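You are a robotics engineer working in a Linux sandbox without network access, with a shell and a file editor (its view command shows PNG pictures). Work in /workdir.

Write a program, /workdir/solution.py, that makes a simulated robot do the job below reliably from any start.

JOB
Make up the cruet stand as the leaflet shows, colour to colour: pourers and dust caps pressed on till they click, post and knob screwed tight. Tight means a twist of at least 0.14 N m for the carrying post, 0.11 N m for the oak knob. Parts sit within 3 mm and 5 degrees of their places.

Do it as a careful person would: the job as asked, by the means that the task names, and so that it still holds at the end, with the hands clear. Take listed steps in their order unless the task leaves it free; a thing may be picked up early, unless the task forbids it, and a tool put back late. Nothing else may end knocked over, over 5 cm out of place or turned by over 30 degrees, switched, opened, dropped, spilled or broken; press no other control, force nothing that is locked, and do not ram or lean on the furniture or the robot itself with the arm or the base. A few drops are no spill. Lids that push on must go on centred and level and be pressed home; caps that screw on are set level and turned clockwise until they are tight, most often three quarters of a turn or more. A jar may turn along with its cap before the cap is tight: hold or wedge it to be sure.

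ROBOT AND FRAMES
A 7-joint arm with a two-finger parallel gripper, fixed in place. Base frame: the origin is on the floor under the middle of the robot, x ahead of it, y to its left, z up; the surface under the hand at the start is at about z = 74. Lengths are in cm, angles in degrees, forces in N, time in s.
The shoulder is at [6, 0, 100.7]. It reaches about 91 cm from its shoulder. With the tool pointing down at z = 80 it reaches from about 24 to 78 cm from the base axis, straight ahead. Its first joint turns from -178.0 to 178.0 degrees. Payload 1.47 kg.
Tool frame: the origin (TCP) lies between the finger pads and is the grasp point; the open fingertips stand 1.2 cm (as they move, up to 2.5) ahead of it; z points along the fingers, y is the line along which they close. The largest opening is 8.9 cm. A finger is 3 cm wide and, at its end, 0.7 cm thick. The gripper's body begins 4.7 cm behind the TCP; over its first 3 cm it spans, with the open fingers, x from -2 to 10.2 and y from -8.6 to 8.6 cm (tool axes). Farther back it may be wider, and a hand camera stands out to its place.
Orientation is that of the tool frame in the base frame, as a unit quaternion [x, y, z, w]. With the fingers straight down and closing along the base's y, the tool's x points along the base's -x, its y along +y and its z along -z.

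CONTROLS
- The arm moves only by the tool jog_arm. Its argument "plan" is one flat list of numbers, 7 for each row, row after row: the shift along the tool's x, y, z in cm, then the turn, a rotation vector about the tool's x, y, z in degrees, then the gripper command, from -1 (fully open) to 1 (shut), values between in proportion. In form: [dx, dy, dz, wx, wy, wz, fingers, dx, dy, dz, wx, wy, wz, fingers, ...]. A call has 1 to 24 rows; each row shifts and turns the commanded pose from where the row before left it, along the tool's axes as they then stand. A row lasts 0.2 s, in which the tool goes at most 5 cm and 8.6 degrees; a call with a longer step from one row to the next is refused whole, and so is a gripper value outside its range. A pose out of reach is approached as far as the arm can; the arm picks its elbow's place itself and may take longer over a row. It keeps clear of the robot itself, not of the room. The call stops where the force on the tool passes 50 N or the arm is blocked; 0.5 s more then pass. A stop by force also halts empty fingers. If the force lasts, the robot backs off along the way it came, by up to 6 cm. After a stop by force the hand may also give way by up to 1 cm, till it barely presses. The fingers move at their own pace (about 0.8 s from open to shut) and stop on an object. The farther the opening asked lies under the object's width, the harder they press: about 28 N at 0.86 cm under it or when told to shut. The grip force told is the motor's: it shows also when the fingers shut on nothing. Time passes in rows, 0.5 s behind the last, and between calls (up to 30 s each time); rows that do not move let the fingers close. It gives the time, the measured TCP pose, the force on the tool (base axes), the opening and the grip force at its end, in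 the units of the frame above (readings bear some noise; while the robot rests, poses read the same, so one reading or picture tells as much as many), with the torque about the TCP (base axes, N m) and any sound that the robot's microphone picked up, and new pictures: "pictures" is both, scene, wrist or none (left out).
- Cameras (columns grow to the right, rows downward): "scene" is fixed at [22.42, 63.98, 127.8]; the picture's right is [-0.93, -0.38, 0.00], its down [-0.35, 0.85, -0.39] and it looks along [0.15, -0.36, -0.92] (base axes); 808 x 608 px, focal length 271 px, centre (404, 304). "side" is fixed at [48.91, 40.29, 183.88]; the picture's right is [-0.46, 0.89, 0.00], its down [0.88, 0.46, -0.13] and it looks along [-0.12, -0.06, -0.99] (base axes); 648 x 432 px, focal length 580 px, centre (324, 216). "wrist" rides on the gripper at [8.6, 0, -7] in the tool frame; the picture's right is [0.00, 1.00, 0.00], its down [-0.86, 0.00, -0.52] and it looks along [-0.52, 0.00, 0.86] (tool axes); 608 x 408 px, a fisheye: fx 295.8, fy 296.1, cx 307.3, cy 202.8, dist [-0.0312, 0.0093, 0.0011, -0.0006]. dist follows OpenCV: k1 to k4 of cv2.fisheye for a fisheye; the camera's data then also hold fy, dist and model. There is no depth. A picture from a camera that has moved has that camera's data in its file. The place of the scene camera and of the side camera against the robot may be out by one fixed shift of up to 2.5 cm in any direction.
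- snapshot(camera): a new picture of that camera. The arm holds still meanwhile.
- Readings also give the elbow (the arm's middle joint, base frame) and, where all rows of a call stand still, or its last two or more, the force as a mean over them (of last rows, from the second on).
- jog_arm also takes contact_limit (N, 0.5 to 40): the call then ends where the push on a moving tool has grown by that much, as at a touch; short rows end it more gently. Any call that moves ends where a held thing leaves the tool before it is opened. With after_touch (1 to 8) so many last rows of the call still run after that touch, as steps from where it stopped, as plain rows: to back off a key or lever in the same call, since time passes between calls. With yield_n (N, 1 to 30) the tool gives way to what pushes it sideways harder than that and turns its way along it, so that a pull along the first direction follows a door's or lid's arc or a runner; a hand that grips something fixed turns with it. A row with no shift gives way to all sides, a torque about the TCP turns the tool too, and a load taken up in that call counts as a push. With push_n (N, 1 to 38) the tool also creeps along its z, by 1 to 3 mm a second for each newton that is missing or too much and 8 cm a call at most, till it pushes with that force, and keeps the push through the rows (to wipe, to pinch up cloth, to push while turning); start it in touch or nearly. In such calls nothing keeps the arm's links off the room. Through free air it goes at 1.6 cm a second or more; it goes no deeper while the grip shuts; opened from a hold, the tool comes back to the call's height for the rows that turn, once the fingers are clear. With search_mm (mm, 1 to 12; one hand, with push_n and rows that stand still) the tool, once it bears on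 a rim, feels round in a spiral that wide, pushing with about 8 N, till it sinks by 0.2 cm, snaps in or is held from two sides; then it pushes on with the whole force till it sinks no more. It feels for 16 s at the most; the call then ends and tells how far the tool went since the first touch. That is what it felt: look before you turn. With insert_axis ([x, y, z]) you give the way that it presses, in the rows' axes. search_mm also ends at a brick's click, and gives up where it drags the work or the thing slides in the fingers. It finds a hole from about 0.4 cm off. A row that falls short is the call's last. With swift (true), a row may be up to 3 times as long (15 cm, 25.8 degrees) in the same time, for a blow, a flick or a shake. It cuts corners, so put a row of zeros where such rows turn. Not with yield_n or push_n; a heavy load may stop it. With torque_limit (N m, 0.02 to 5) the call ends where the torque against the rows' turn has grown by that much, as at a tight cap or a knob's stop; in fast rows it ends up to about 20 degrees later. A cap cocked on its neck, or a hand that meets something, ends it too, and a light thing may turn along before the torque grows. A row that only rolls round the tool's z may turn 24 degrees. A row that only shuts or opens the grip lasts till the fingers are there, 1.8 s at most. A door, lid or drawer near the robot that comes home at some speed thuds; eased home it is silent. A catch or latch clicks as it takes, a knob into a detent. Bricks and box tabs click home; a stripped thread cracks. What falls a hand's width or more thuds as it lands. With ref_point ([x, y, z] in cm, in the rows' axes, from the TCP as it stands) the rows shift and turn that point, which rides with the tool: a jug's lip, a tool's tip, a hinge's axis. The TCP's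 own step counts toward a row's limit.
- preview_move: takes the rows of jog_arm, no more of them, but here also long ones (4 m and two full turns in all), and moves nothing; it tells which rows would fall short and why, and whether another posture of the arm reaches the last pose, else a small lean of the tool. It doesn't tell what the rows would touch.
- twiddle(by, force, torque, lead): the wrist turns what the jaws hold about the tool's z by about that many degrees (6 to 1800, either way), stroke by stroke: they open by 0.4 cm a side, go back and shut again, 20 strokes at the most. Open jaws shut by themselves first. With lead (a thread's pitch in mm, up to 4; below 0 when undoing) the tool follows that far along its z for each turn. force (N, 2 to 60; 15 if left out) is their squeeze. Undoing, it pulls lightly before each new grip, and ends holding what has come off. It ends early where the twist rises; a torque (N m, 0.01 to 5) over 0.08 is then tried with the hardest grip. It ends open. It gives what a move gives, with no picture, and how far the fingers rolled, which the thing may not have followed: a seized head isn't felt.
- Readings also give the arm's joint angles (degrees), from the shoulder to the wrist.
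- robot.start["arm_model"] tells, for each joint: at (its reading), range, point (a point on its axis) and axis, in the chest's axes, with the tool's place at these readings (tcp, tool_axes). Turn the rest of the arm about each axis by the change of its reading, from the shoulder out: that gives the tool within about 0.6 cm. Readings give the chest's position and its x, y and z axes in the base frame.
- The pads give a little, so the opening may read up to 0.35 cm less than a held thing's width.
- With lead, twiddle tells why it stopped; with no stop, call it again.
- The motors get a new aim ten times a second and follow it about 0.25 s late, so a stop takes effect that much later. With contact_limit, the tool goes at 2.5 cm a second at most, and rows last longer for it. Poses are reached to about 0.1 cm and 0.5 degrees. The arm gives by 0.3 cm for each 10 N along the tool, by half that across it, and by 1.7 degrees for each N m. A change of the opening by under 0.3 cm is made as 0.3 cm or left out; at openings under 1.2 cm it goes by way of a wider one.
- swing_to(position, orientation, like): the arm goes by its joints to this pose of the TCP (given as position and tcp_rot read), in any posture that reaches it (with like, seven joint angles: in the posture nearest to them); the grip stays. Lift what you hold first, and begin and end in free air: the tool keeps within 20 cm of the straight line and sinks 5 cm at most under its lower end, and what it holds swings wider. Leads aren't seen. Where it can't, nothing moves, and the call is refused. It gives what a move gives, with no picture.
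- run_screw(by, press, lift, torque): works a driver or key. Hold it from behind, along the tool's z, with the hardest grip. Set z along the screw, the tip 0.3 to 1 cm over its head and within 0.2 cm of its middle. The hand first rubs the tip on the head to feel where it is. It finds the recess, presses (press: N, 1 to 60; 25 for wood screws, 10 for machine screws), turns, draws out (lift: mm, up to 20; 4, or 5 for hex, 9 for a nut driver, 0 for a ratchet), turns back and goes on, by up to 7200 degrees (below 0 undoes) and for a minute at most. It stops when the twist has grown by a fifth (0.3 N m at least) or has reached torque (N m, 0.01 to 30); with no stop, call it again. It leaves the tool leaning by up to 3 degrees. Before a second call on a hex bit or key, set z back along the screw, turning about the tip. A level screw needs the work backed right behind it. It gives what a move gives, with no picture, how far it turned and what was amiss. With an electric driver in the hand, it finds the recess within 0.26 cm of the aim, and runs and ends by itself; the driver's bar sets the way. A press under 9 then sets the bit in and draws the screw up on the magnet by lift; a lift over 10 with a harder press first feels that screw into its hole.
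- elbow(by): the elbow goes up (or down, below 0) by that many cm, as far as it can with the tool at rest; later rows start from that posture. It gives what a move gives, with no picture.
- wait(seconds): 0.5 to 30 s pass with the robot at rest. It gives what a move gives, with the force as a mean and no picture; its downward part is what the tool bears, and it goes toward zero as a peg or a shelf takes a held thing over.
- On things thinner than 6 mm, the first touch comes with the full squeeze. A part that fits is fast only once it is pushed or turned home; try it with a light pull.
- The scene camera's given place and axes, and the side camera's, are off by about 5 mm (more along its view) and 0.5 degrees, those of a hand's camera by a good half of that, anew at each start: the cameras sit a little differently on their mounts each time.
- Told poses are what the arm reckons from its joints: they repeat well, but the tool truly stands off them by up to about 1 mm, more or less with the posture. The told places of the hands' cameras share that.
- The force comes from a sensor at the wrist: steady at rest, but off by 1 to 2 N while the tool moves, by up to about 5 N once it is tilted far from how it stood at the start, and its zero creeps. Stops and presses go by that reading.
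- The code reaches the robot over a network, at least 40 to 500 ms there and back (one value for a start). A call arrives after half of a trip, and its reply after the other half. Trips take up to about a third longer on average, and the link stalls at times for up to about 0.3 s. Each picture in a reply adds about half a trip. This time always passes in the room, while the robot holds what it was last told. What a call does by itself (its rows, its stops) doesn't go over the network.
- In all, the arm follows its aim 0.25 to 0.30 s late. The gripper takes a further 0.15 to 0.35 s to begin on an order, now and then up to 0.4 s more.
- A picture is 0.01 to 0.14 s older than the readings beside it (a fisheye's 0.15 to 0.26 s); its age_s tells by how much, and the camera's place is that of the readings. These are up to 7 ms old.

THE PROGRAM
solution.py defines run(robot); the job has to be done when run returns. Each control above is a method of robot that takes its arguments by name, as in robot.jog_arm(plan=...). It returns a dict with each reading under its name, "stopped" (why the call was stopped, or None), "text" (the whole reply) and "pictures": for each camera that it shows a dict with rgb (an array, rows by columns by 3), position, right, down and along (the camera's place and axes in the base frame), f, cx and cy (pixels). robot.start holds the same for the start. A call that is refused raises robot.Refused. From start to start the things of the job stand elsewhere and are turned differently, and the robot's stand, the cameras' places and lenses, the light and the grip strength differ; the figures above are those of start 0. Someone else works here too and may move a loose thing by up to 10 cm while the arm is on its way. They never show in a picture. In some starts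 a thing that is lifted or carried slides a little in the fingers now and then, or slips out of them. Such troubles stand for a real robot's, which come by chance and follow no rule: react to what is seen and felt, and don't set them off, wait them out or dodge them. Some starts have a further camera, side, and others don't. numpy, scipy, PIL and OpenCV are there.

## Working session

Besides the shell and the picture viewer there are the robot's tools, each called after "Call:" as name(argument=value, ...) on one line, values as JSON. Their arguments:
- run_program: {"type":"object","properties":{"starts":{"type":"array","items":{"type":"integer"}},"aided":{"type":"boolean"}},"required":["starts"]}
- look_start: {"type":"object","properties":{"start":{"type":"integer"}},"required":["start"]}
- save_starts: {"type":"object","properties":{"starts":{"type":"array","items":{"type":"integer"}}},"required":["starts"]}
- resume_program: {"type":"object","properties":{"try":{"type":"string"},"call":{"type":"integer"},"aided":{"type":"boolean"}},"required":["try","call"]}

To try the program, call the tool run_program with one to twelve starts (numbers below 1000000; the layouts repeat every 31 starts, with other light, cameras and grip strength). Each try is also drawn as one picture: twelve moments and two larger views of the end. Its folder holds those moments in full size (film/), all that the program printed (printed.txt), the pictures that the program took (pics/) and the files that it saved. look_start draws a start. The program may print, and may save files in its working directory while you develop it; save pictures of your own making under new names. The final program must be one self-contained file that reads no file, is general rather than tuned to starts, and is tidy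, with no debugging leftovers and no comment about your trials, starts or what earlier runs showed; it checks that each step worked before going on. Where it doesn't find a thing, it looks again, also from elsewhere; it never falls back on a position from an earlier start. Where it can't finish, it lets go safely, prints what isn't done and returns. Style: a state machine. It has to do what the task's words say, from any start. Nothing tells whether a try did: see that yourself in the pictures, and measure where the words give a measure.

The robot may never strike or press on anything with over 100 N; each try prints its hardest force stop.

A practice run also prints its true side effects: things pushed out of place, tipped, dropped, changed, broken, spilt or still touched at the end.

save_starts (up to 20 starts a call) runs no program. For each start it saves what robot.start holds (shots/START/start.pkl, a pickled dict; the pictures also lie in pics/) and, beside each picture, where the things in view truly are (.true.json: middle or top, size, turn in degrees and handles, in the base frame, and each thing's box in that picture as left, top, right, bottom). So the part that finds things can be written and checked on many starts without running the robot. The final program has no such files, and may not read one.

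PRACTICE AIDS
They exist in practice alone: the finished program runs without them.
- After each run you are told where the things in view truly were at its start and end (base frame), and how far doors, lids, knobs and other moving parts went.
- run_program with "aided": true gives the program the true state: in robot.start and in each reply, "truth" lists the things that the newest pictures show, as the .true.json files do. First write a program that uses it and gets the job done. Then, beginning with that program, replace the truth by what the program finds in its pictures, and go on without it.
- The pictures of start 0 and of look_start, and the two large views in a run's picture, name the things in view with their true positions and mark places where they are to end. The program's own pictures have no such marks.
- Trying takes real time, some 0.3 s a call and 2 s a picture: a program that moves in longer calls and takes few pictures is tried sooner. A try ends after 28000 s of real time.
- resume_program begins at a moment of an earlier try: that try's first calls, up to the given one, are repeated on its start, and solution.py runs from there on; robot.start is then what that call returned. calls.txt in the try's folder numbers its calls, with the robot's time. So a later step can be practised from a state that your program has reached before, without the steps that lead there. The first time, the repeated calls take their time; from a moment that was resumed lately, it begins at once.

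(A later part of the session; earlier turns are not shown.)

View /workdir/tmp/a.png

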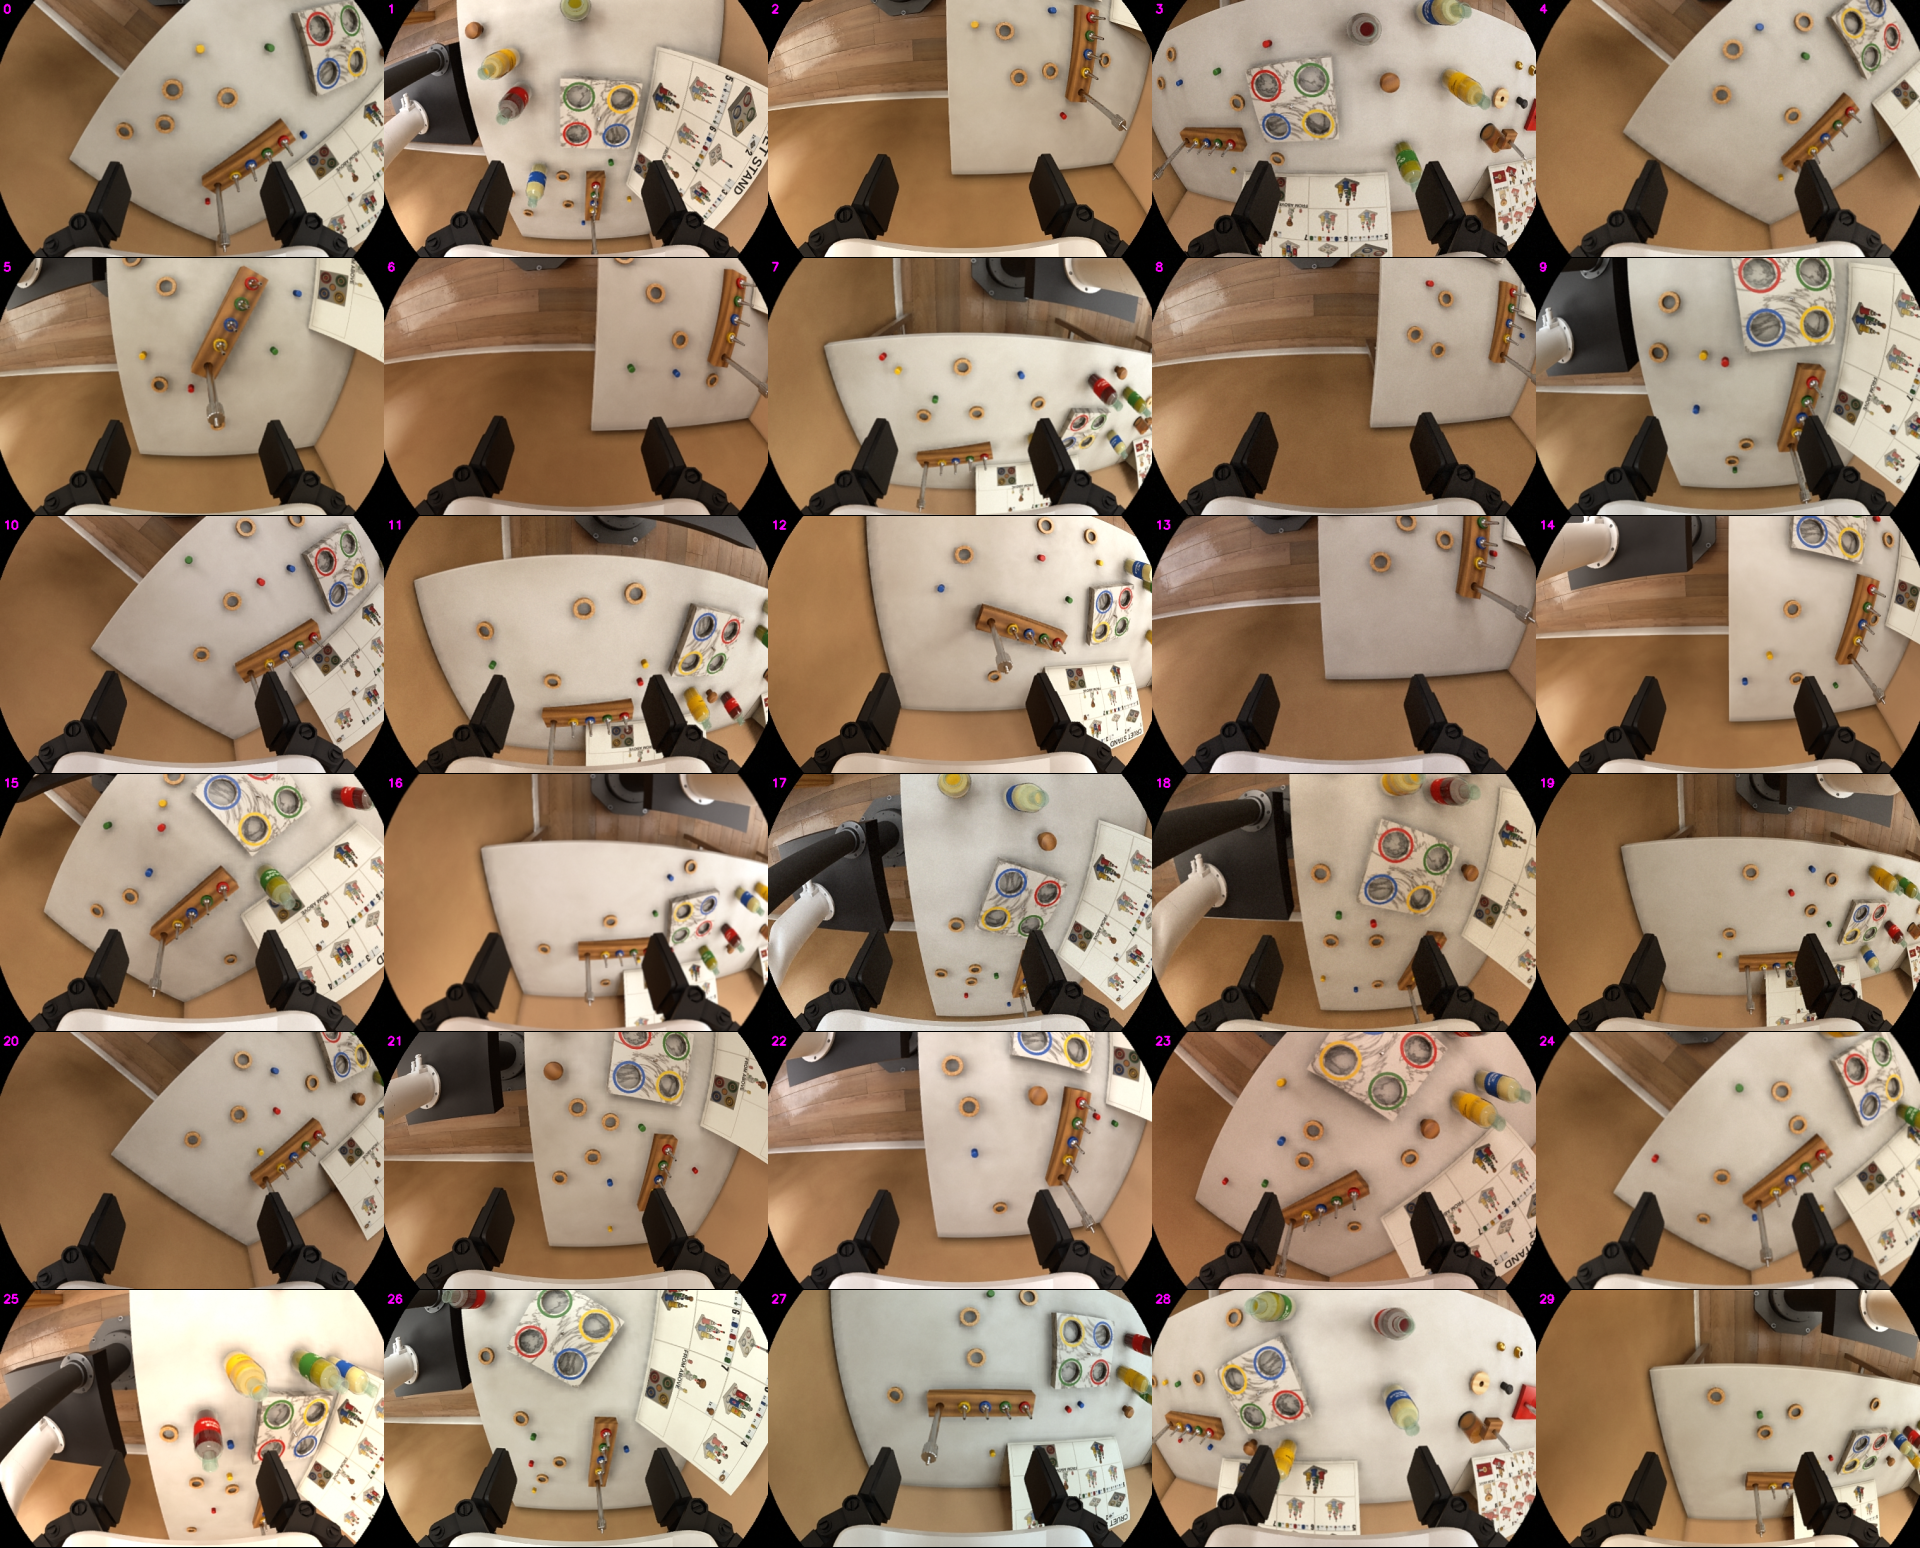

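```bash
cd /workdir; cat > lib0.py <<'E'
import numpy as np, math, time, pickle
from scipy.spatial.transform import Rotation as Rot
SH=np.array([6.0,0,100.7])
def az(p): return math.degrees(math.atan2(p[1]-SH[1],p[0]-SH[0]))
def wrap(a): return (a+180)%360-180
def att(p,twist,lean=0.0):
    t=math.radians(az(p)); a=t-math.radians(twist)
    x=np.array([math.cos(a),math.sin(a),0]); z=np.array([0,0,-1.0]); R=np.stack([x,np.cross(z,x),z],1)
    return Rot.from_rotvec(math.radians(lean)*np.array([math.sin(t),-math.cos(t),0])).as_matrix()@R
def gr(w): return float(np.clip(1-2*w/8.88,-1,1))
def brief(o):
    return {k:v for k,v in o.items() if k not in('truth','pictures','text','chest position','chest axes','elbow',"joints allow a turn about the tool's z of",'tcp_rot')}
class Arm:
    def __init__(s,robot):
        s.r=robot; s.grip=-1; s.take(robot.start); s.lean=0; s.twist=wrap(az(s.p)-math.degrees(math.atan2(s.R[1,0],s.R[0,0])))
        if abs(s.twist-s.q[6])>180: s.twist+=360*np.sign(s.q[6])
    def take(s,o):
        s.o=o; s.p=np.array(o['position'],float); s.R=Rot.from_quat(o['tcp_rot']).as_matrix(); s.q=np.array(o['joint angles']); return o
    def run(s,rows,**kw):
        pics=kw.pop('pictures',None)
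        while rows:
            k=dict(kw)
            if len(rows)<=24 and pics: k['pictures']=pics
            o=s.take(s.r.jog_arm(plan=[float(v) for r in rows[:24] for v in r],**k)); rows=rows[24:]
            if o['stopped']: print('STOP',o['stopped']); break
        return s.o
    def move(s,p,twist=None,lean=None,step=4.5,turn=7,quiet=False,**kw):
        p=np.array(p,float); twist=s.twist if twist is None else twist; lean=s.lean if lean is None else lean
        n=max(1,math.ceil(np.linalg.norm(p-s.p)/step),math.ceil((abs(twist-s.twist)+abs(lean-s.lean)+1.5*abs(wrap(az(p)-az(s.p))))/turn))
        rows=[];p0,R0=s.p,s.R
        for i in range(1,n+1):
            pi=s.p+(p-s.p)*i/n; Ri=att(pi,s.twist+(twist-s.twist)*i/n,s.lean+(lean-s.lean)*i/n)
            rows.append([*(R0.T@(pi-p0)),*Rot.from_matrix(R0.T@Ri).as_rotvec(degrees=True),s.grip]); p0,R0=pi,Ri
        s.twist,s.lean=twist,lean
        o=s.run(rows,**kw)
        if not quiet: print('move',np.round(p,2),'err',np.round(s.p-p,2),np.round(Rot.from_matrix(s.R@R0.T).as_rotvec(degrees=True),2),'q',s.q,'F',o['ft_force'],'t',o['time'],'w',o['width'])
        return o
    def fingers(s,g,**kw):
        s.grip=g; o=s.run([[0,0,0,0,0,0,g]],**kw); print('fingers',g,o['width'],o['gripper_force'],o['ft_force'],s.p); return o
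    def truth(s,name,o=None):
        o=o or s.r.snapshot(camera='scene')
        for t in o['truth']:
            if name in t['name']: print('   truth',t['name'],t['centre'],t['yaw'],t['tilt'],t['foot_top_z'])
E
cat lib0.py > solution.py; cat >> solution.py <<'E'
def run(robot):
    a=Arm(robot)
    T={t['name']:np.array(t['centre']) for t in robot.start['truth']}
    b=T['marble cruet base']
    a.move([b[0],b[1],105],0,pictures='wrist')
    print(brief(robot.elbow(by=10))); 
    a.take(robot.wait(seconds=0.5))
    for tw in (-120,0,120):
        a.move([b[0],b[1],95],tw,pictures='wrist')
        a.move([b[0],b[1],84],tw,pictures='wrist')
    for i in range(4): a.move([b[0],b[1],84],tw)
    for i in range(3):
        o=a.run([[0,0,0,0,0,0,-1]]); print('zero',a.p,o['tcp_rot'])
    for i in range(4):
        o=a.run([[0.03,0,0,0,0,0,-1]]); print('0.03',a.p,o['tcp_rot'])
    a.move([b[0],b[1],92],0)
    a.move([40,-14,92],0)
    for w in (8.88,6,4,2,0):
        a.fingers(gr(w))
        a.move([40,-14,78],0)
        o=a.move([40,-14,74],0,step=0.2,contact_limit=3)
        print(brief(o))
        a.move([40,-14,78],0)
    a.fingers(gr(5))
    a.move([40,-14,102],0)
    c=T['carrying post']
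    a.move([c[0],c[1],102],0,pictures='wrist')
    a.move([c[0],c[1],93.5],0,pictures='wrist')
    a.move([c[0],c[1],93.5],0)
    a.fingers(1,pictures='wrist')
    a.move([c[0],c[1],104],0,pictures='both')
    a.truth('post',a.o)
    a.move([b[0],b[1],104],0,pictures='both')
    a.truth('post',a.o)
    a.move([b[0],b[1],98],0)
    a.move([b[0],b[1],98],0,pictures='both')
    a.truth('post',a.o)
    o=a.move([b[0],b[1],95.5],0,step=0.15,contact_limit=4,pictures='both'); print(brief(o))
    a.truth('post',a.o)
    o=a.run([[0,0,0,0,0,0,1]]*3,push_n=8,search_mm=4,pictures='both'); print(brief(o))
    a.truth('post',a.o)
    a.fingers(gr(4),pictures='both'); a.truth('post',a.o)
    a.take(robot.wait(seconds=2)); a.truth('post')
    for i in range(4):
        o=a.take(robot.twiddle(by=720,force=15,torque=0.2,lead=1.0)); print(brief(o)); a.truth('post')
E
```

```text
(no output)
```

Call:
run_program(starts=[3], aided=true)

```text
start 3: the program ran to its end; ended at 235 s after 66 calls; force stops 0; side effects: none; picture: runs/004_start3/film.png
truly, at the start (base frame, cm): marble cruet base middle [48.0, 9.5, 76.1], turned 4.0 degrees; olive oil cruet middle [60.5, 34.2, 80.9], turned -12.0 degrees; cork drip collar middle [39.0, -35.1, 74.5], turned -92.0 degrees; sunflower oil cruet middle [42.0, 42.7, 80.9], turned -164.0 degrees; cork drip collar middle [64.1, 2.3, 74.5], turned 21.0 degrees; wine vinegar cruet middle [33.5, 22.8, 80.9], turned 140.0 degrees; cork drip collar middle [47.8, -5.0, 74.5], turned -75.0 degrees; rice vinegar cruet middle [28.9, 35.6, 80.9], turned 175.0 degrees; cork drip collar middle [31.9, -26.0, 74.5], turned -179.0 degrees; carrying post middle [57.5, -27.3, 84.7], turned 180.0 degrees; green pourer middle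 [57.5, -13.0, 79.0], turned -90.0 degrees; green dust cap middle [39.5, -8.9, 74.9], turned -5.0 degrees; yellow pourer middle [57.5, -22.0, 79.0], turned -90.0 degrees; yellow dust cap middle [69.9, -14.4, 74.9], turned -22.0 degrees; red pourer middle [57.5, -8.5, 79.0], turned -90.0 degrees; red dust cap middle [35.4, 5.1, 74.9], turned -8.0 degrees
truly, at the end (base frame, cm): marble cruet base middle [48.0, 9.5, 76.1], turned 4.0 degrees; olive oil cruet middle [60.5, 34.2, 80.9], turned -12.0 degrees; cork drip collar middle [39.0, -35.1, 74.5], turned -92.0 degrees; sunflower oil cruet middle [42.0, 42.7, 80.9], turned -164.0 degrees; cork drip collar middle [64.1, 2.3, 74.5], turned 21.0 degrees; wine vinegar cruet middle [33.5, 22.8, 80.9], turned 140.0 degrees; cork drip collar middle [47.8, -5.0, 74.5], turned -75.0 degrees; rice vinegar cruet middle [28.9, 35.6, 80.9], turned 175.0 degrees; cork drip collar middle [31.9, -26.0, 74.5], turned -179.0 degrees; carrying post middle [48.0, 9.5, 87.0], turned -145.0 degrees; green pourer middle [57.5, -13.0, 79.0], turned -90.0 degrees; green dust cap middle [39.5, -8.9, 74.9], turned -5.0 degrees; yellow pourer middle [57.5, -22.0, 79.0], turned -90.0 degrees; yellow dust cap middle [69.9, -14.4, 74.9], turned -22.0 degrees; red pourer middle [57.5, -8.5, 79.0], turned -90.0 degrees; red dust cap middle [35.4, 5.1, 74.9], turned -8.0 degrees
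 row 3: it sank and bears again, or is held from two sides; the commanded pose is now the measured one
{'stopped': 'stopped in row 3: it sank and bears again, or is held from two sides; the commanded pose is now the measured one', 'time': 98.9, 'position': [47.95, 9.52, 96.24], 'ft_force': [0.1, 1.3, -0.2], 'mean force': [-1.64, -0.18, 6.38], 'torque': [0.08, -0.04, -0.01], 'width': 2.2, 'gripper_force': 24.8, 'joint angles': [47.6, -9.2, -33.4, 126.2, -5.4, 60.8, 4.3], 'the tool went since the first touch': [-0.05, -0.04, -0.03], 'stopped in row 3': 'it sank and bears again, or is held from two sides; the commanded pose is now the measured one'}
   truth carrying post [48.0, 9.5, 87.4] -145.0 0 [77.2, 97.6]
fingers 0.0990990990990992 4.0 0.1 [-0.4, 0.0, 0.2] [47.95  9.51 96.24]
   truth carrying post [48.0, 9.5, 87.4] -145.0 0 [77.2, 97.6]
   truth carrying post [48.0, 9.5, 87.4] -145.0 0 [77.2, 97.6]
{'stopped': None, 'time': 154.5, 'position': [47.93, 9.53, 95.99], 'ft_force': [-0.5, -0.5, 0.1], 'mean force': [-0.49, -0.52, -0.01], 'torque': [0.07, -0.08, 0.01], 'width': 3.48, 'gripper_force': 0.0, 'joint angles': [18.7, -7.9, -5.8, 127.0, -0.7, 59.7, 0.8], 'fingers rolled': 720.0, 'strokes': 6}
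   truth carrying post [48.0, 9.5, 87.2] -145.0 0 [77.0, 97.4]
{'stopped': 'the twist at the wrist rose to the torque asked for', 'time': 211.3, 'position': [47.94, 9.52, 95.71], 'ft_force': [-0.2, 0.0, 0.2], 'mean force': [-0.16, 0.05, 0.06], 'torque': [0.0, -0.03, 0.0], 'width': 3.48, 'gripper_force': 0.0, 'joint angles': [10.5, -7.9, 2.1, 127.6, 0.8, 58.8, -5.6], 'fingers rolled': 691.0, 'strokes': 7}
   truth carrying post [48.0, 9.5, 87.0] -141.0 0 [76.8, 97.2]
{'stopped': 'the twist at the wrist rose to the torque asked for', 'time': 223.0, 'position': [47.9, 9.51, 95.72], 'ft_force': [0.0, 0.4, 0.2], 'mean force': [-0.15, 0.38, 0.12], 'torque': [-0.06, 0.0, 0.0], 'width': 3.48, 'gripper_force': 0.1, 'joint angles': [10.2, -7.9, 2.4, 127.6, 0.7, 58.8, -1.8], 'fingers rolled': 1.0, 'strokes': 2}
   truth carrying post [48.0, 9.5, 87.0] -144.0 0 [76.8, 97.2]
{'stopped': 'the twist at the wrist rose to the torque asked for', 'time': 234.9, 'position': [47.89, 9.52, 95.76], 'ft_force': [-0.3, 0.2, 0.1], 'mean force': [-0.27, 0.14, 0.04], 'torque': [-0.04, -0.05, 0.0], 'width': 3.48, 'gripper_force': 0.2, 'joint angles': [10.0, -8.0, 2.7, 127.6, 0.5, 58.9, 0.5], 'fingers rolled': 1.0, 'strokes': 2}
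   truth carrying post [48.0, 9.5, 87.0] -145.0 0 [76.8, 97.2]
```

```bash
cd /workdir; cut -c1-420 runs/004_start3/printed.txt | head -78; ls runs/004_start3/pics | grep png | tr '\n' ' '
```

```text
move [ 48.    9.5 105. ] err [-0.03  0.05 -0.05] [ 0.25 -0.2   0.11] q [ 36.3 -10.5 -21.5 113.8  -3.7  75.8   3.1] F [-0.2, -0.1, 0.0] t 6.5 w 8.88
{'stopped': None, 'time': 7.5, 'position': [47.99, 9.54, 104.97], 'ft_force': [-0.1, 0.1, 0.1], 'torque': [-0.02, -0.02, 0.0], 'width': 8.88, 'gripper_force': 0.0, 'joint angles': [36.3, -10.4, -21.5, 113.8, -3.7, 75.8, 3.0], 'out of reach, approached as far as the arm can': 'row 1'}
move [48.   9.5 95. ] err [-0.02  0.    0.02] [-0.33  0.39 -0.39] q [  46.5   -7.1  -32.5  126.3   -4.7   60.2 -115.9] F [-0.3, 0.0, 0.3] t 12.8 w 8.88
move [48.   9.5 84. ] err [ 0.04 -0.06  0.1 ] [-0.26 -0.01  0.07] q [  45.1    4.5  -32.4  135.2    3.4   41.  -122.6] F [-0.3, 0.3, 0.3] t 14.1 w 8.88
move [48.   9.5 95. ] err [-0.03 -0.12  0.01] [0.23 0.03 0.11] q [ 46.3  -7.6 -32.6 126.9  -4.4  59.6   3.2] F [-1.0, 0.1, 0.1] t 18.4 w 8.88
move [48.   9.5 84. ] err [0.06 0.18 0.03] [-0.08 -0.35 -0.23] q [ 45.1   4.5 -32.1 135.5   3.5  40.3  -2.1] F [-0.3, 0.2, 0.2] t 20.5 w 8.88
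move [48.   9.5 95. ] err [ 0.06 -0.08  0.04] [ 0.16 -0.02  0.17] q [ 45.1  -7.3 -31.4 126.7  -4.4  59.6 123.3] F [-0.2, -0.3, 0.4] t 25.6 w 8.88
move [48.   9.5 84. ] err [-0.06 -0.12 -0.04] [0.09 0.07 0.17] q [ 43.6   4.5 -31.  135.4   3.6  40.8 117. ] F [-0.7, -0.1, 0.2] t 26.8 w 8.88
move [48.   9.5 84. ] err [-0.01  0.02 -0.03] [ 0.16 -0.02  0.17] q [ 43.6   4.6 -30.9 135.4   3.7  40.7 117.1] F [-0.5, -0.3, 0.4] t 27.7 w 8.88
move [48.   9.5 84. ] err [0.   0.   0.05] [ 0.07 -0.09 -0.31] q [ 43.7   4.4 -31.  135.4   3.6  40.8 117.7] F [-0.3, 0.0, 0.3] t 28.6 w 8.88
move [48.   9.5 84. ] err [ 0.    0.02 -0.04] [-0.18  0.44  0.17] q [ 43.6   4.9 -30.9 134.9   3.8  41.4 117.1] F [-0.4, -0.1, 0.2] t 29.5 w 8.88
move [48.   9.5 84. ] err [ 0.    0.01 -0.03] [ 0.16 -0.02 -0.31] q [ 43.6   4.6 -30.9 135.4   3.7  40.7 117.6] F [-0.2, -0.1, 0.0] t 30.4 w 8.88
zero [47.99  9.51 83.96] [-0.591, 0.807, 0.001, 0.001]
zero [47.99  9.51 83.96] [-0.591, 0.807, 0.001, 0.001]
zero [47.99  9.51 83.96] [-0.591, 0.807, 0.001, 0.001]
0.03 [47.99  9.51 83.96] [-0.591, 0.807, 0.001, 0.001]
0.03 [47.99  9.51 83.96] [-0.591, 0.807, 0.001, 0.001]
0.03 [48.06  9.45 84.08] [-0.591, 0.807, 0.001, 0.001]
0.03 [48.05  9.45 84.06] [-0.591, 0.807, 0.001, 0.001]
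move [48.   9.5 92. ] err [-0.12 -0.08 -0.08] [-0.08 -0.35 -0.12] q [ 41.2  -5.1 -28.  130.3  -3.2  54.    2.6] F [-0.8, -0.2, 0.2] t 40.4 w 8.88
move [ 40. -14.  92.] err [ 0.11 -0.04  0.13] [-0.32  0.18  0.12] q [ 24.  -22.5 -43.7 140.9 -18.6  57.3  15.2] F [-0.2, -0.5, 0.4] t 42.8 w 8.88
fingers -1.0 8.88 0.1 [-0.3, -0.1, 0.1] [ 40.14 -14.    92.13]
move [ 40. -14.  78.] err [ 0.06 -0.05 -0.01] [ 0.2  -0.16  0.23] q [ 30.7   5.1 -51.9 149.9   9.3  27.2  -7.3] F [-0.2, -0.3, 0.2] t 45.2 w 8.88
STOP stopped in row 16: the force on the tool changed by as much as was asked; the commanded pose now lies on the row's line, as far along as the tool got
move [ 40. -14.  74.] err [ 0.05 -0.04  1.24] [ 0.04  0.22 -0.22] q [ 25.8  12.4 -44.6 149.2  22.   23.6 -15.9] F [-0.5, -0.4, 0.7] t 49.0 w 8.88
{'stopped': "stopped in row 16: the force on the tool changed by as much as was asked; the commanded pose now lies on the row's line, as far along as the tool got", 'time': 49.0, 'position': [40.05, -14.04, 75.24], 'ft_force': [-0.5, -0.4, 0.7], 'torque': [0.06, -0.05, 0.0], 'width': 8.88, 'gripper_force': 0.1, 'joint angles': [25.8, 12.4, -44.6, 149.2, 22.0, 23.6, -15.9], 'stopped in row 16': "the force on the tool 
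move [ 40. -14.  78.] err [ 0.05  0.08 -0.02] [-0.31 -0.41 -0.1 ] q [ 31.5   4.6 -52.4 150.5   8.   26.4  -5.6] F [-0.5, 0.0, -0.2] t 49.8 w 8.88
fingers -0.3513513513513513 6.0 0.1 [-0.3, -0.1, 0.0] [ 40.03 -13.94  77.98]
move [ 40. -14.  78.] err [-0.06  0.03 -0.03] [ 0.04  0.22 -0.1 ] q [ 31.2   5.  -52.3 149.9   8.3  27.5  -5.9] F [-0.3, 0.0, 0.2] t 51.9 w 6.0
STOP stopped in row 12: the force on the tool changed by as much as was asked; the commanded pose now lies on the row's line, as far along as the tool got
move [ 40. -14.  74.] err [-0.02  0.02  2.12] [ 0.2  -0.16  0.37] q [ 27.9  10.  -47.4 149.9  18.4  24.3 -13.9] F [-0.5, 0.2, 0.7] t 54.8 w 6.0
{'stopped': "stopped in row 12: the force on the tool changed by as much as was asked; the commanded pose now lies on the row's line, as far along as the tool got", 'time': 54.8, 'position': [39.98, -13.98, 76.12], 'ft_force': [-0.5, 0.2, 0.7], 'torque': [-0.04, -0.06, 0.0], 'width': 6.0, 'gripper_force': 0.1, 'joint angles': [27.9, 10.0, -47.4, 149.9, 18.4, 24.3, -13.9], 'stopped in row 12': "the force on the tool c
move [ 40. -14.  78.] err [ 0.07 -0.01  0.  ] [-0.07  0.25  0.01] q [ 31.4   5.2 -52.4 149.7   8.5  27.6  -6. ] F [-0.2, -0.1, 0.1] t 55.6 w 6.0
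fingers 0.0990990990990992 4.0 0.0 [-0.2, 0.0, 0.2] [ 40.06 -14.02  77.99]
move [ 40. -14.  78.] err [-0.07 -0.06  0.  ] [ 0.2  -0.16 -0.1 ] q [ 31.1   4.8 -52.4 150.2   8.7  27.   -6.5] F [-0.2, 0.0, 0.3] t 57.7 w 4.0
STOP stopped in row 10: the force on the tool changed by as much as was asked; the commanded pose now lies on the row's line, as far along as the tool got
move [ 40. -14.  74.] err [-0.05  0.01  2.41] [ 0.04  0.22 -0.1 ] q [ 28.8   9.3 -48.5 149.8  16.3  25.1 -11.8] F [-0.5, -0.6, 1.3] t 60.3 w 4.0
{'stopped': "stopped in row 10: the force on the tool changed by as much as was asked; the commanded pose now lies on the row's line, as far along as the tool got", 'time': 60.3, 'position': [39.95, -13.99, 76.41], 'ft_force': [-0.5, -0.6, 1.3], 'torque': [0.08, -0.03, 0.01], 'width': 4.0, 'gripper_force': 0.0, 'joint angles': [28.8, 9.3, -48.5, 149.8, 16.3, 25.1, -11.8], 'stopped in row 10': "the force on the tool c
move [ 40. -14.  78.] err [-0.03  0.04  0.01] [-0.43 -0.38  0.01] q [ 31.6   4.4 -52.7 150.5   7.5  26.5  -5.3] F [-0.4, 0.1, 0.5] t 61.2 w 4.0
fingers 0.5495495495495496 2.0 0.1 [-0.1, 0.0, 0.2] [ 39.99 -13.97  78.03]
move [ 40. -14.  78.] err [-0.01  0.03 -0.07] [-0.05  0.36  0.01] q [ 31.3   5.3 -52.3 149.8   8.6  27.5  -6.1] F [-0.3, -0.1, 0.3] t 63.2 w 2.0
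STOP stopped in row 9: the force on the tool changed by as much as was asked; the commanded pose now lies on the row's line, as far along as the tool got
move [ 40. -14.  74.] err [ 0.03 -0.04  2.52] [ 0.09 -0.13  0.01] q [ 28.7   9.1 -48.6 149.8  16.5  25.  -12.1] F [-0.2, 0.3, 1.1] t 65.7 w 2.0
{'stopped': "stopped in row 9: the force on the tool changed by as much as was asked; the commanded pose now lies on the row's line, as far along as the tool got", 'time': 65.7, 'position': [40.03, -14.04, 76.52], 'ft_force': [-0.2, 0.3, 1.1], 'torque': [-0.02, -0.01, 0.01], 'width': 2.0, 'gripper_force': 0.0, 'joint angles': [28.7, 9.1, -48.6, 149.8, 16.5, 25.0, -12.1], 'stopped in row 9': "the force on the tool cha
move [ 40. -14.  78.] err [-0.04  0.02 -0.04] [ 0.2  -0.16  0.01] q [ 31.2   4.8 -52.3 150.2   8.7  27.   -6.5] F [-0.5, -0.2, 0.2] t 66.5 w 2.0
fingers 1.0 0.0 20.7 [-0.3, -0.1, 0.3] [ 39.97 -13.99  77.96]
move [ 40. -14.  78.] err [-0.02  0.01  0.06] [ 0.2  -0.16  0.01] q [ 31.2   4.5 -52.5 150.2   8.3  27.2  -6.1] F [-0.4, -0.1, 0.1] t 68.6 w 0.0
STOP stopped in row 10: the force on the tool changed by as much as was asked; the commanded pose now lies on the row's line, as far along as the tool got
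move [ 40. -14.  74.] err [0.01 0.   2.44] [-0.45  0.09  0.01] q [ 29.    9.2 -48.6 149.9  15.5  24.6 -10.9] F [0.1, -0.4, 0.5] t 71.3 w 0.0
{'stopped': "stopped in row 10: the force on the tool changed by as much as was asked; the commanded pose now lies on the row's line, as far along as the tool got", 'time': 71.3, 'position': [40.01, -14.0, 76.44], 'ft_force': [0.1, -0.4, 0.5], 'torque': [0.04, 0.0, 0.01], 'width': 0.0, 'gripper_force': 20.4, 'joint angles': [29.0, 9.2, -48.6, 149.9, 15.5, 24.6, -10.9], 'stopped in row 10': "the force on the tool chan
move [ 40. -14.  78.] err [-0.03  0.05 -0.05] [-0.05  0.36  0.01] q [ 31.2   5.  -52.2 149.9   8.3  27.5  -5.9] F [-0.2, 0.0, 0.3] t 72.1 w 0.0
fingers -0.12612612612612595 5.04 0.1 [0.0, -0.2, 0.1] [ 40.02 -14.    77.99]
move [ 40. -14. 102.] err [-0.16 -0.05 -0.03] [ 0.05 -0.36  0.01] q [ 24.3 -29.3 -38.7 129.2 -18.3  74.8  16.6] F [-0.3, 0.4, 0.2] t 75.6 w 5.04
move [ 57.5 -27.3 102. ] err [0.   0.   0.06] [-0.06  0.25 -0.2 ] q [  8.9  29.6 -51.   79.1  22.6  82.  -13.4] F [-0.4, -0.1, -0.2] t 78.0 w 5.04
move [ 57.5 -27.3  93.5] err [0.14 0.02 0.03] [ 0.06 -0.25  0.38] q [ 10.8  32.2 -49.9  90.5  26.1  69.3 -16.5] F [-0.4, -0.1, 0.5] t 79.9 w 5.04
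move [ 57.5 -27.3  93.5] err [ 0.   -0.06 -0.12] [-0.06  0.25 -0.2 ] q [ 10.9  32.5 -50.1  90.5  25.8  69.5 -15.9] F [-0.2, -0.1, -0.1] t 80.8 w 5.04
fingers 1 2.28 24.8 [-0.3, -0.2, -0.1] [ 57.5  -27.34  93.49]
move [ 57.5 -27.3 104. ] err [-0.08  0.09 -0.06] [ 0.17  0.19 -0.09] q [  7.7  29.2 -50.4  76.1  22.2  85.  -13. ] F [-0.2, -0.3, -1.3] t 83.5 w 2.2
   truth carrying post [57.4, -27.2, 95.1] 174.0 0 [84.9, 105.3]
move [ 48.    9.5 104. ] err [-0.01 -0.02 -0.04] [ 0.04 -0.34  0.11] q [ 49.8 -11.9 -33.7 115.4  -6.8  74.3   5.6] F [-0.2, 0.2, -1.3] t 86.0 w 2.2
   truth carrying post [48.0, 9.5, 95.1] -145.0 1 [84.9, 105.3]
move [48.   9.5 98. ] err [ 0.02 -0.1   0.02] [-0.14  0.22 -0.  ] q [ 48.8  -9.3 -34.3 123.   -5.8  65.    4.5] F [-0.3, -0.1, -1.2] t 87.2 w 2.2
move [48.   9.5 98. ] err [-0.07  0.06 -0.07] [ 0.15 -0.33 -0.  ] q [ 48.8  -9.9 -34.  123.7  -6.1  64.3   5. ] F [0.3, -0.1, -0.7] t 88.0 w 2.2
   truth carrying post [48.0, 9.6, 89.1] -145.0 0 [78.9, 99.3]
STOP stopped in row 14: the force on the tool changed by as much as was asked; the commanded pose now lies on the row's line, as far along as the tool got
move [48.   9.5 95.5] err [-0.02  0.04  0.77] [-0.03  0.23 -0.  ] q [ 48.5  -8.4 -34.2 125.2  -5.3  62.    4.3] F [0.3, 0.3, -0.3] t 91.5 w 2.2
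{'stopped': "stopped in row 14: the force on the tool changed by as much as was asked; the commanded pose now lies on the row's line, as far along as the tool got", 'time': 91.5, 'position': [47.98, 9.54, 96.27], 'ft_force': [0.3, 0.3, -0.3], 'torque': [0.05, -0.05, 0.01], 'width': 2.2, 'gripper_force': 25.1, 'joint angles': [48.5, -8.4, -34.2, 125.2, -5.3, 62.0, 4.3], 'stopped in row 14': "the force on the tool chan
   truth carrying post [48.0, 9.5, 87.4] -145.0 0 [77.2, 97.6]
STOP stopped in row 3: it sank and bears again, or is held from two sides; the commanded pose is now the measured one
{'stopped': 'stopped in row 3: it sank and bears again, or is held from two sides; the commanded pose is now the measured one', 'time': 98.9, 'position': [47.95, 9.52, 96.24], 'ft_force': [0.1, 1.3, -0.2], 'mean force': [-1.64, -0.18, 6.38], 'torque': [0.08, -0.04, -0.01], 'width': 2.2, 'gripper_force': 24.8, 'joint angles': [47.6, -9.2, -33.4, 126.2, -5.4, 60.8, 4.3], 'the tool went since the first touch': [-0.05, -
   truth carrying post [48.0, 9.5, 87.4] -145.0 0 [77.2, 97.6]
fingers 0.0990990990990992 4.0 0.1 [-0.4, 0.0, 0.2] [47.95  9.51 96.24]
   truth carrying post [48.0, 9.5, 87.4] -145.0 0 [77.2, 97.6]
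   truth carrying post [48.0, 9.5, 87.4] -145.0 0 [77.2, 97.6]
{'stopped': None, 'time': 154.5, 'position': [47.93, 9.53, 95.99], 'ft_force': [-0.5, -0.5, 0.1], 'mean force': [-0.49, -0.52, -0.01], 'torque': [0.07, -0.08, 0.01], 'width': 3.48, 'gripper_force': 0.0, 'joint angles': [18.7, -7.9, -5.8, 127.0, -0.7, 59.7, 0.8], 'fingers rolled': 720.0, 'strokes': 6}
   truth carrying post [48.0, 9.5, 87.2] -145.0 0 [77.0, 97.4]
{'stopped': 'the twist at the wrist rose to the torque asked for', 'time': 211.3, 'position': [47.94, 9.52, 95.71], 'ft_force': [-0.2, 0.0, 0.2], 'mean force': [-0.16, 0.05, 0.06], 'torque': [0.0, -0.03, 0.0], 'width': 3.48, 'gripper_force': 0.0, 'joint angles': [10.5, -7.9, 2.1, 127.6, 0.8, 58.8, -5.6], 'fingers rolled': 691.0, 'strokes': 7}
   truth carrying post [48.0, 9.5, 87.0] -141.0 0 [76.8, 97.2]
000_scene.png 000_side.png 000_wrist.png 003_wrist.png 006_wrist.png 008_wrist.png 009_wrist.png 011_wrist.png 012_wrist.png 014_wrist.png 058_wrist.png 060_wrist.png 062_wrist.png 063_scene.png 063_wrist.png 064_scene.png 064_wrist.png 066_scene.png 066_wrist.png 067_scene.png 067_wrist.png 068_scene.png 068_wrist.png 069_scene.png 069_wrist.png 071_scene.png 074_scene.png 077_scene.png 080_scene.png 083_scene.png 
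```

```bash
cd /workdir; python3 - <<'E'
s=open('lib0.py').read()
s=s.replace("s.take(robot.start); s.lean=0;","s.take(robot.start); s.sync(); s.lean=0;")
s=s.replace("    def run(s,rows","    def sync(s): s.cp,s.cR=s.p.copy(),s.R.copy()\n    def run(s,rows")
s=s.replace("if o['stopped']: print('STOP',o['stopped']); break","if o['stopped']: print('STOP',o['stopped'][:90]); break")
s=s.replace("p0,R0=s.p,s.R","p0,R0=s.cp,s.cR").replace("pi=s.p+(p-s.p)*i/n","pi=s.cp+(p-s.cp)*i/n")
s=s.replace("        if not quiet:","        s.cp,s.cR=p0,R0\n        if o['stopped']: s.cp=s.cp.copy(); s.cp[2]=s.p[2]\n        if not quiet:")
s=s.replace("'text','chest position'","'text','stopped','joint angles','chest position'").replace("if k not in(","if not k.startswith('stopped') and k not in(")
open('lib0.py','w').write(s)
E
cat lib0.py > solution.py; cat >> solution.py <<'E'
def run(robot):
    a=Arm(robot)
    a.grip=gr(4.5)
    T={'blue':(28.9,35.6),'red':(33.5,22.8),'yellow':(42.0,42.7),'green':(60.5,34.2)}
    N={'blue':'rice','red':'wine','yellow':'sunfl','green':'olive'}
    b=np.array([48.0,9.5]); th=math.radians(4); M=np.array([[math.cos(th),-math.sin(th)],[math.sin(th),math.cos(th)]])
    W={k:b+M@(4.7*np.array(v)) for k,v in dict(blue=(1,-1),red=(-1,-1),yellow=(1,1),green=(-1,1)).items()}
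    TW={k:float(np.clip(wrap(az(w)-math.degrees(math.atan2(*(w-b)[::-1]))),-130,130)) for k,w in W.items()}
    print(W,TW)
    a.move([*b,104],0)
    for k in T:
        c=T[k]; w=W[k]; tw=TW[k]
        a.move([*c,104],tw,quiet=True)
        a.move([*c,94],pictures='wrist',quiet=True)
        a.move([*c,88.2],pictures='wrist')
        a.fingers(1)
        a.move([*c,104],pictures='wrist')
        a.move([*w,104],pictures='wrist'); a.truth(N[k],a.o)
        a.move([*w,92],pictures='wrist'); a.truth(N[k],a.o)
        o=a.move([*w,88],step=0.25,contact_limit=5,pictures='wrist'); a.truth(N[k],a.o)
        a.fingers(gr(4.5),pictures='wrist'); a.truth(N[k],a.o)
        a.move([*w,104],pictures='both',quiet=True)
    C=[(39.0,-35.1),(64.1,2.3),(47.8,-5.0),(31.9,-26.0)]
    for k,c in zip(T,C):
        w=W[k]; tw=TW[k]; a.grip=gr(5.5)
        a.move([*c,104],0,quiet=True)
        a.move([*c,82],pictures='wrist',quiet=True)
        a.move([*c,76.55],pictures='wrist')
        a.fingers(gr(3.5))
        a.move([*c,104],pictures='wrist')
        a.move([*w,104],tw,pictures='wrist')
        a.move([*w,92],pictures='wrist'); a.truth('collar',a.o)
        o=a.move([*w,87],step=0.25,contact_limit=3,pictures='wrist')
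        a.fingers(gr(5.5),pictures='wrist'); a.truth('collar',a.o)
        a.move([*w,104],pictures='both',quiet=True)
    P=dict(red=(57.5,-8.5),green=(57.5,-13),blue=(57.5,-17.5),yellow=(57.5,-22))
    for k in T:
        c=P[k]; w=W[k]; tw=TW[k]; a.grip=gr(4.2)
        a.move([*c,104],az(c)+90,quiet=True)
        a.move([*c,88],pictures='wrist',quiet=True)
        a.move([*c,79.7],pictures='wrist')
        a.fingers(1)
        a.move([*c,104],pictures='wrist')
        a.move([*w,104],tw,pictures='wrist')
        a.move([*w,93.5],pictures='wrist'); a.truth(k+' pourer',a.o)
        o=a.move([*w,89],step=0.25,contact_limit=4,pictures='wrist');a.truth(k+' pourer',a.o)
        for i in range(8):
            o=a.move(a.cp-[0,0,0.15],quiet=True); print(brief(o))
            if o['ft_force'][2]>30: break
        a.fingers(gr(4.2),pictures='wrist'); a.truth(k+' pourer',a.o)
        a.move([*w,104],pictures='both',quiet=True)
    for c in [(39,-25),(40,28)]:
        a.move([*c,104],0,quiet=True)
        a.move([*c,94],0,pictures='wrist'); a.truth('',a.o)
        a.move([*c,104],0,quiet=True)
E
```

```text
(no output)
```

Call:
resume_program(try="004_start3", call=66, aided=true)

```text
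start 3: the program ran to its end; ended at 555 s after 165 calls; force stops 0; side effects: none; picture: runs/005_start3/film.png
truly, at the start (base frame, cm): marble cruet base middle [48.0, 9.5, 76.1], turned 4.0 degrees; olive oil cruet middle [60.5, 34.2, 80.9], turned -12.0 degrees; cork drip collar middle [39.0, -35.1, 74.5], turned -92.0 degrees; sunflower oil cruet middle [42.0, 42.7, 80.9], turned -164.0 degrees; cork drip collar middle [64.1, 2.3, 74.5], turned 21.0 degrees; wine vinegar cruet middle [33.5, 22.8, 80.9], turned 140.0 degrees; cork drip collar middle [47.8, -5.0, 74.5], turned -75.0 degrees; rice vinegar cruet middle [28.9, 35.6, 80.9], turned 175.0 degrees; cork drip collar middle [31.9, -26.0, 74.5], turned -179.0 degrees; carrying post middle [57.5, -27.3, 84.7], turned 180.0 degrees; green pourer middle [57.5, -13.0, 79.0], turned -90.0 degrees; green dust cap middle [39.5, -8.9, 74.9], turned -5.0 degrees; yellow pourer middle [57.5, -22.0, 79.0], turned -90.0 degrees; yellow dust cap middle [69.9, -14.4, 74.9], turned -22.0 degrees; red pourer middle [57.5, -8.5, 79.0], turned -90.0 degrees; red dust cap middle [35.4, 5.1, 74.9], turned -8.0 degrees
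truly, at the end (base frame, cm): marble cruet base middle [48.0, 9.5, 76.1], turned 4.0 degrees; olive oil cruet middle [43.0, 13.9, 82.1], turned -26.0 degrees; cork drip collar middle [53.3, 4.7, 75.7], turned -98.0 degrees; sunflower oil cruet middle [52.4, 14.5, 82.1], turned 163.0 degrees; cork drip collar middle [43.6, 4.4, 86.9], turned -107.0 degrees; wine vinegar cruet middle [43.6, 4.5, 82.1], turned 106.0 degrees; cork drip collar middle [52.5, 14.5, 86.9], turned -19.0 degrees; rice vinegar cruet middle [62.2, 26.6, 76.4], turned -37.0 degrees; cork drip collar middle [42.9, 13.9, 86.9], turned 4.0 degrees; carrying post middle [48.0, 9.5, 87.0], turned -145.0 degrees; green pourer middle [43.0, 13.9, 90.8], turned 138.0 degrees; green dust cap middle [39.5, -8.9, 74.9], turned -5.0 degrees; yellow pourer middle [52.4, 14.5, 90.8], turned 49.0 degrees; yellow dust cap middle [69.9, -14.4, 74.9], turned -22.0 degrees; red pourer middle [43.6, 4.5, 90.8], turned -124.0 degrees; red dust cap middle [35.4, 5.1, 74.9], turned -8.0 degrees
rce': 24.5}
fingers 0.05405405405405406 4.16 0.0 [-0.1, -0.4, 0.6] [43.23 13.95 91.56]
   truth green pourer [43.0, 13.9, 90.8] 138.0 0 [87.2, 94.4]
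move [ 39. -25.  94.] err [-0.16  0.02 -0.02] [-0.07  0.15 -0.19] q [-24.5  -9.1 -12.2 131.3  -2.5  57.8   2. ] F [0.0, -0.3, 0.7] t 547.0 w 4.16
   truth marble cruet base [48.0, 9.5, 76.1] 4.0 0 [74.0, 78.2]
   truth olive oil cruet [43.0, 13.9, 82.1] -26.0 0 [75.2, 89.0]
   truth cork drip collar [53.3, 4.7, 75.7] -98.0 0 [75.2, 76.3]
   truth sunflower oil cruet [52.4, 14.5, 82.1] 163.0 0 [75.2, 89.0]
   truth cork drip collar [43.6, 4.4, 86.9] -107.0 0 [86.4, 87.5]
   truth wine vinegar cruet [43.6, 4.5, 82.1] 106.0 0 [75.2, 89.0]
   truth cork drip collar [52.5, 14.5, 86.9] -19.0 0 [86.4, 87.5]
   truth rice vinegar cruet [62.2, 26.6, 76.4] -37.0 90 [73.1, 79.7]
   truth cork drip collar [42.9, 13.9, 86.9] 4.0 0 [86.4, 87.5]
   truth carrying post [48.0, 9.5, 87.0] -145.0 0 [76.8, 97.2]
   truth green pourer [43.0, 13.9, 90.8] 138.0 0 [87.2, 94.4]
   truth green dust cap [39.5, -8.9, 74.9] -5.0 0 [74.0, 75.8]
   truth yellow pourer [52.4, 14.5, 90.8] 49.0 0 [87.2, 94.4]
   truth yellow dust cap [69.9, -14.4, 74.9] -22.0 0 [74.0, 75.8]
   truth red pourer [43.6, 4.5, 90.8] -124.0 0 [87.2, 94.4]
   truth red dust cap [35.4, 5.1, 74.9] -8.0 0 [74.0, 75.8]
move [40. 28. 94.] err [ 0.03  0.01 -0.04] [ 0.07  0.15 -0.21] q [ 11.   -4.1  27.9 125.7   2.4  58.1  -1.8] F [0.1, -0.4, 0.6] t 553.8 w 4.16
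   truth marble cruet base [48.0, 9.5, 76.1] 4.0 0 [74.0, 78.2]
   truth olive oil cruet [43.0, 13.9, 82.1] -26.0 0 [75.2, 89.0]
   truth cork drip collar [53.3, 4.7, 75.7] -98.0 0 [75.2, 76.3]
   truth sunflower oil cruet [52.4, 14.5, 82.1] 163.0 0 [75.2, 89.0]
   truth cork drip collar [43.6, 4.4, 86.9] -107.0 0 [86.4, 87.5]
   truth wine vinegar cruet [43.6, 4.5, 82.1] 106.0 0 [75.2, 89.0]
   truth cork drip collar [52.5, 14.5, 86.9] -19.0 0 [86.4, 87.5]
   truth rice vinegar cruet [62.2, 26.6, 76.4] -37.0 90 [73.1, 79.7]
   truth cork drip collar [42.9, 13.9, 86.9] 4.0 0 [86.4, 87.5]
   truth carrying post [48.0, 9.5, 87.0] -145.0 0 [76.8, 97.2]
   truth green pourer [43.0, 13.9, 90.8] 138.0 0 [87.2, 94.4]
   truth green dust cap [39.5, -8.9, 74.9] -5.0 0 [74.0, 75.8]
   truth yellow pourer [52.4, 14.5, 90.8] 49.0 0 [87.2, 94.4]
   truth yellow dust cap [69.9, -14.4, 74.9] -22.0 0 [74.0, 75.8]
   truth red pourer [43.6, 4.5, 90.8] -124.0 0 [87.2, 94.4]
   truth red dust cap [35.4, 5.1, 74.9] -8.0 0 [74.0, 75.8]
```

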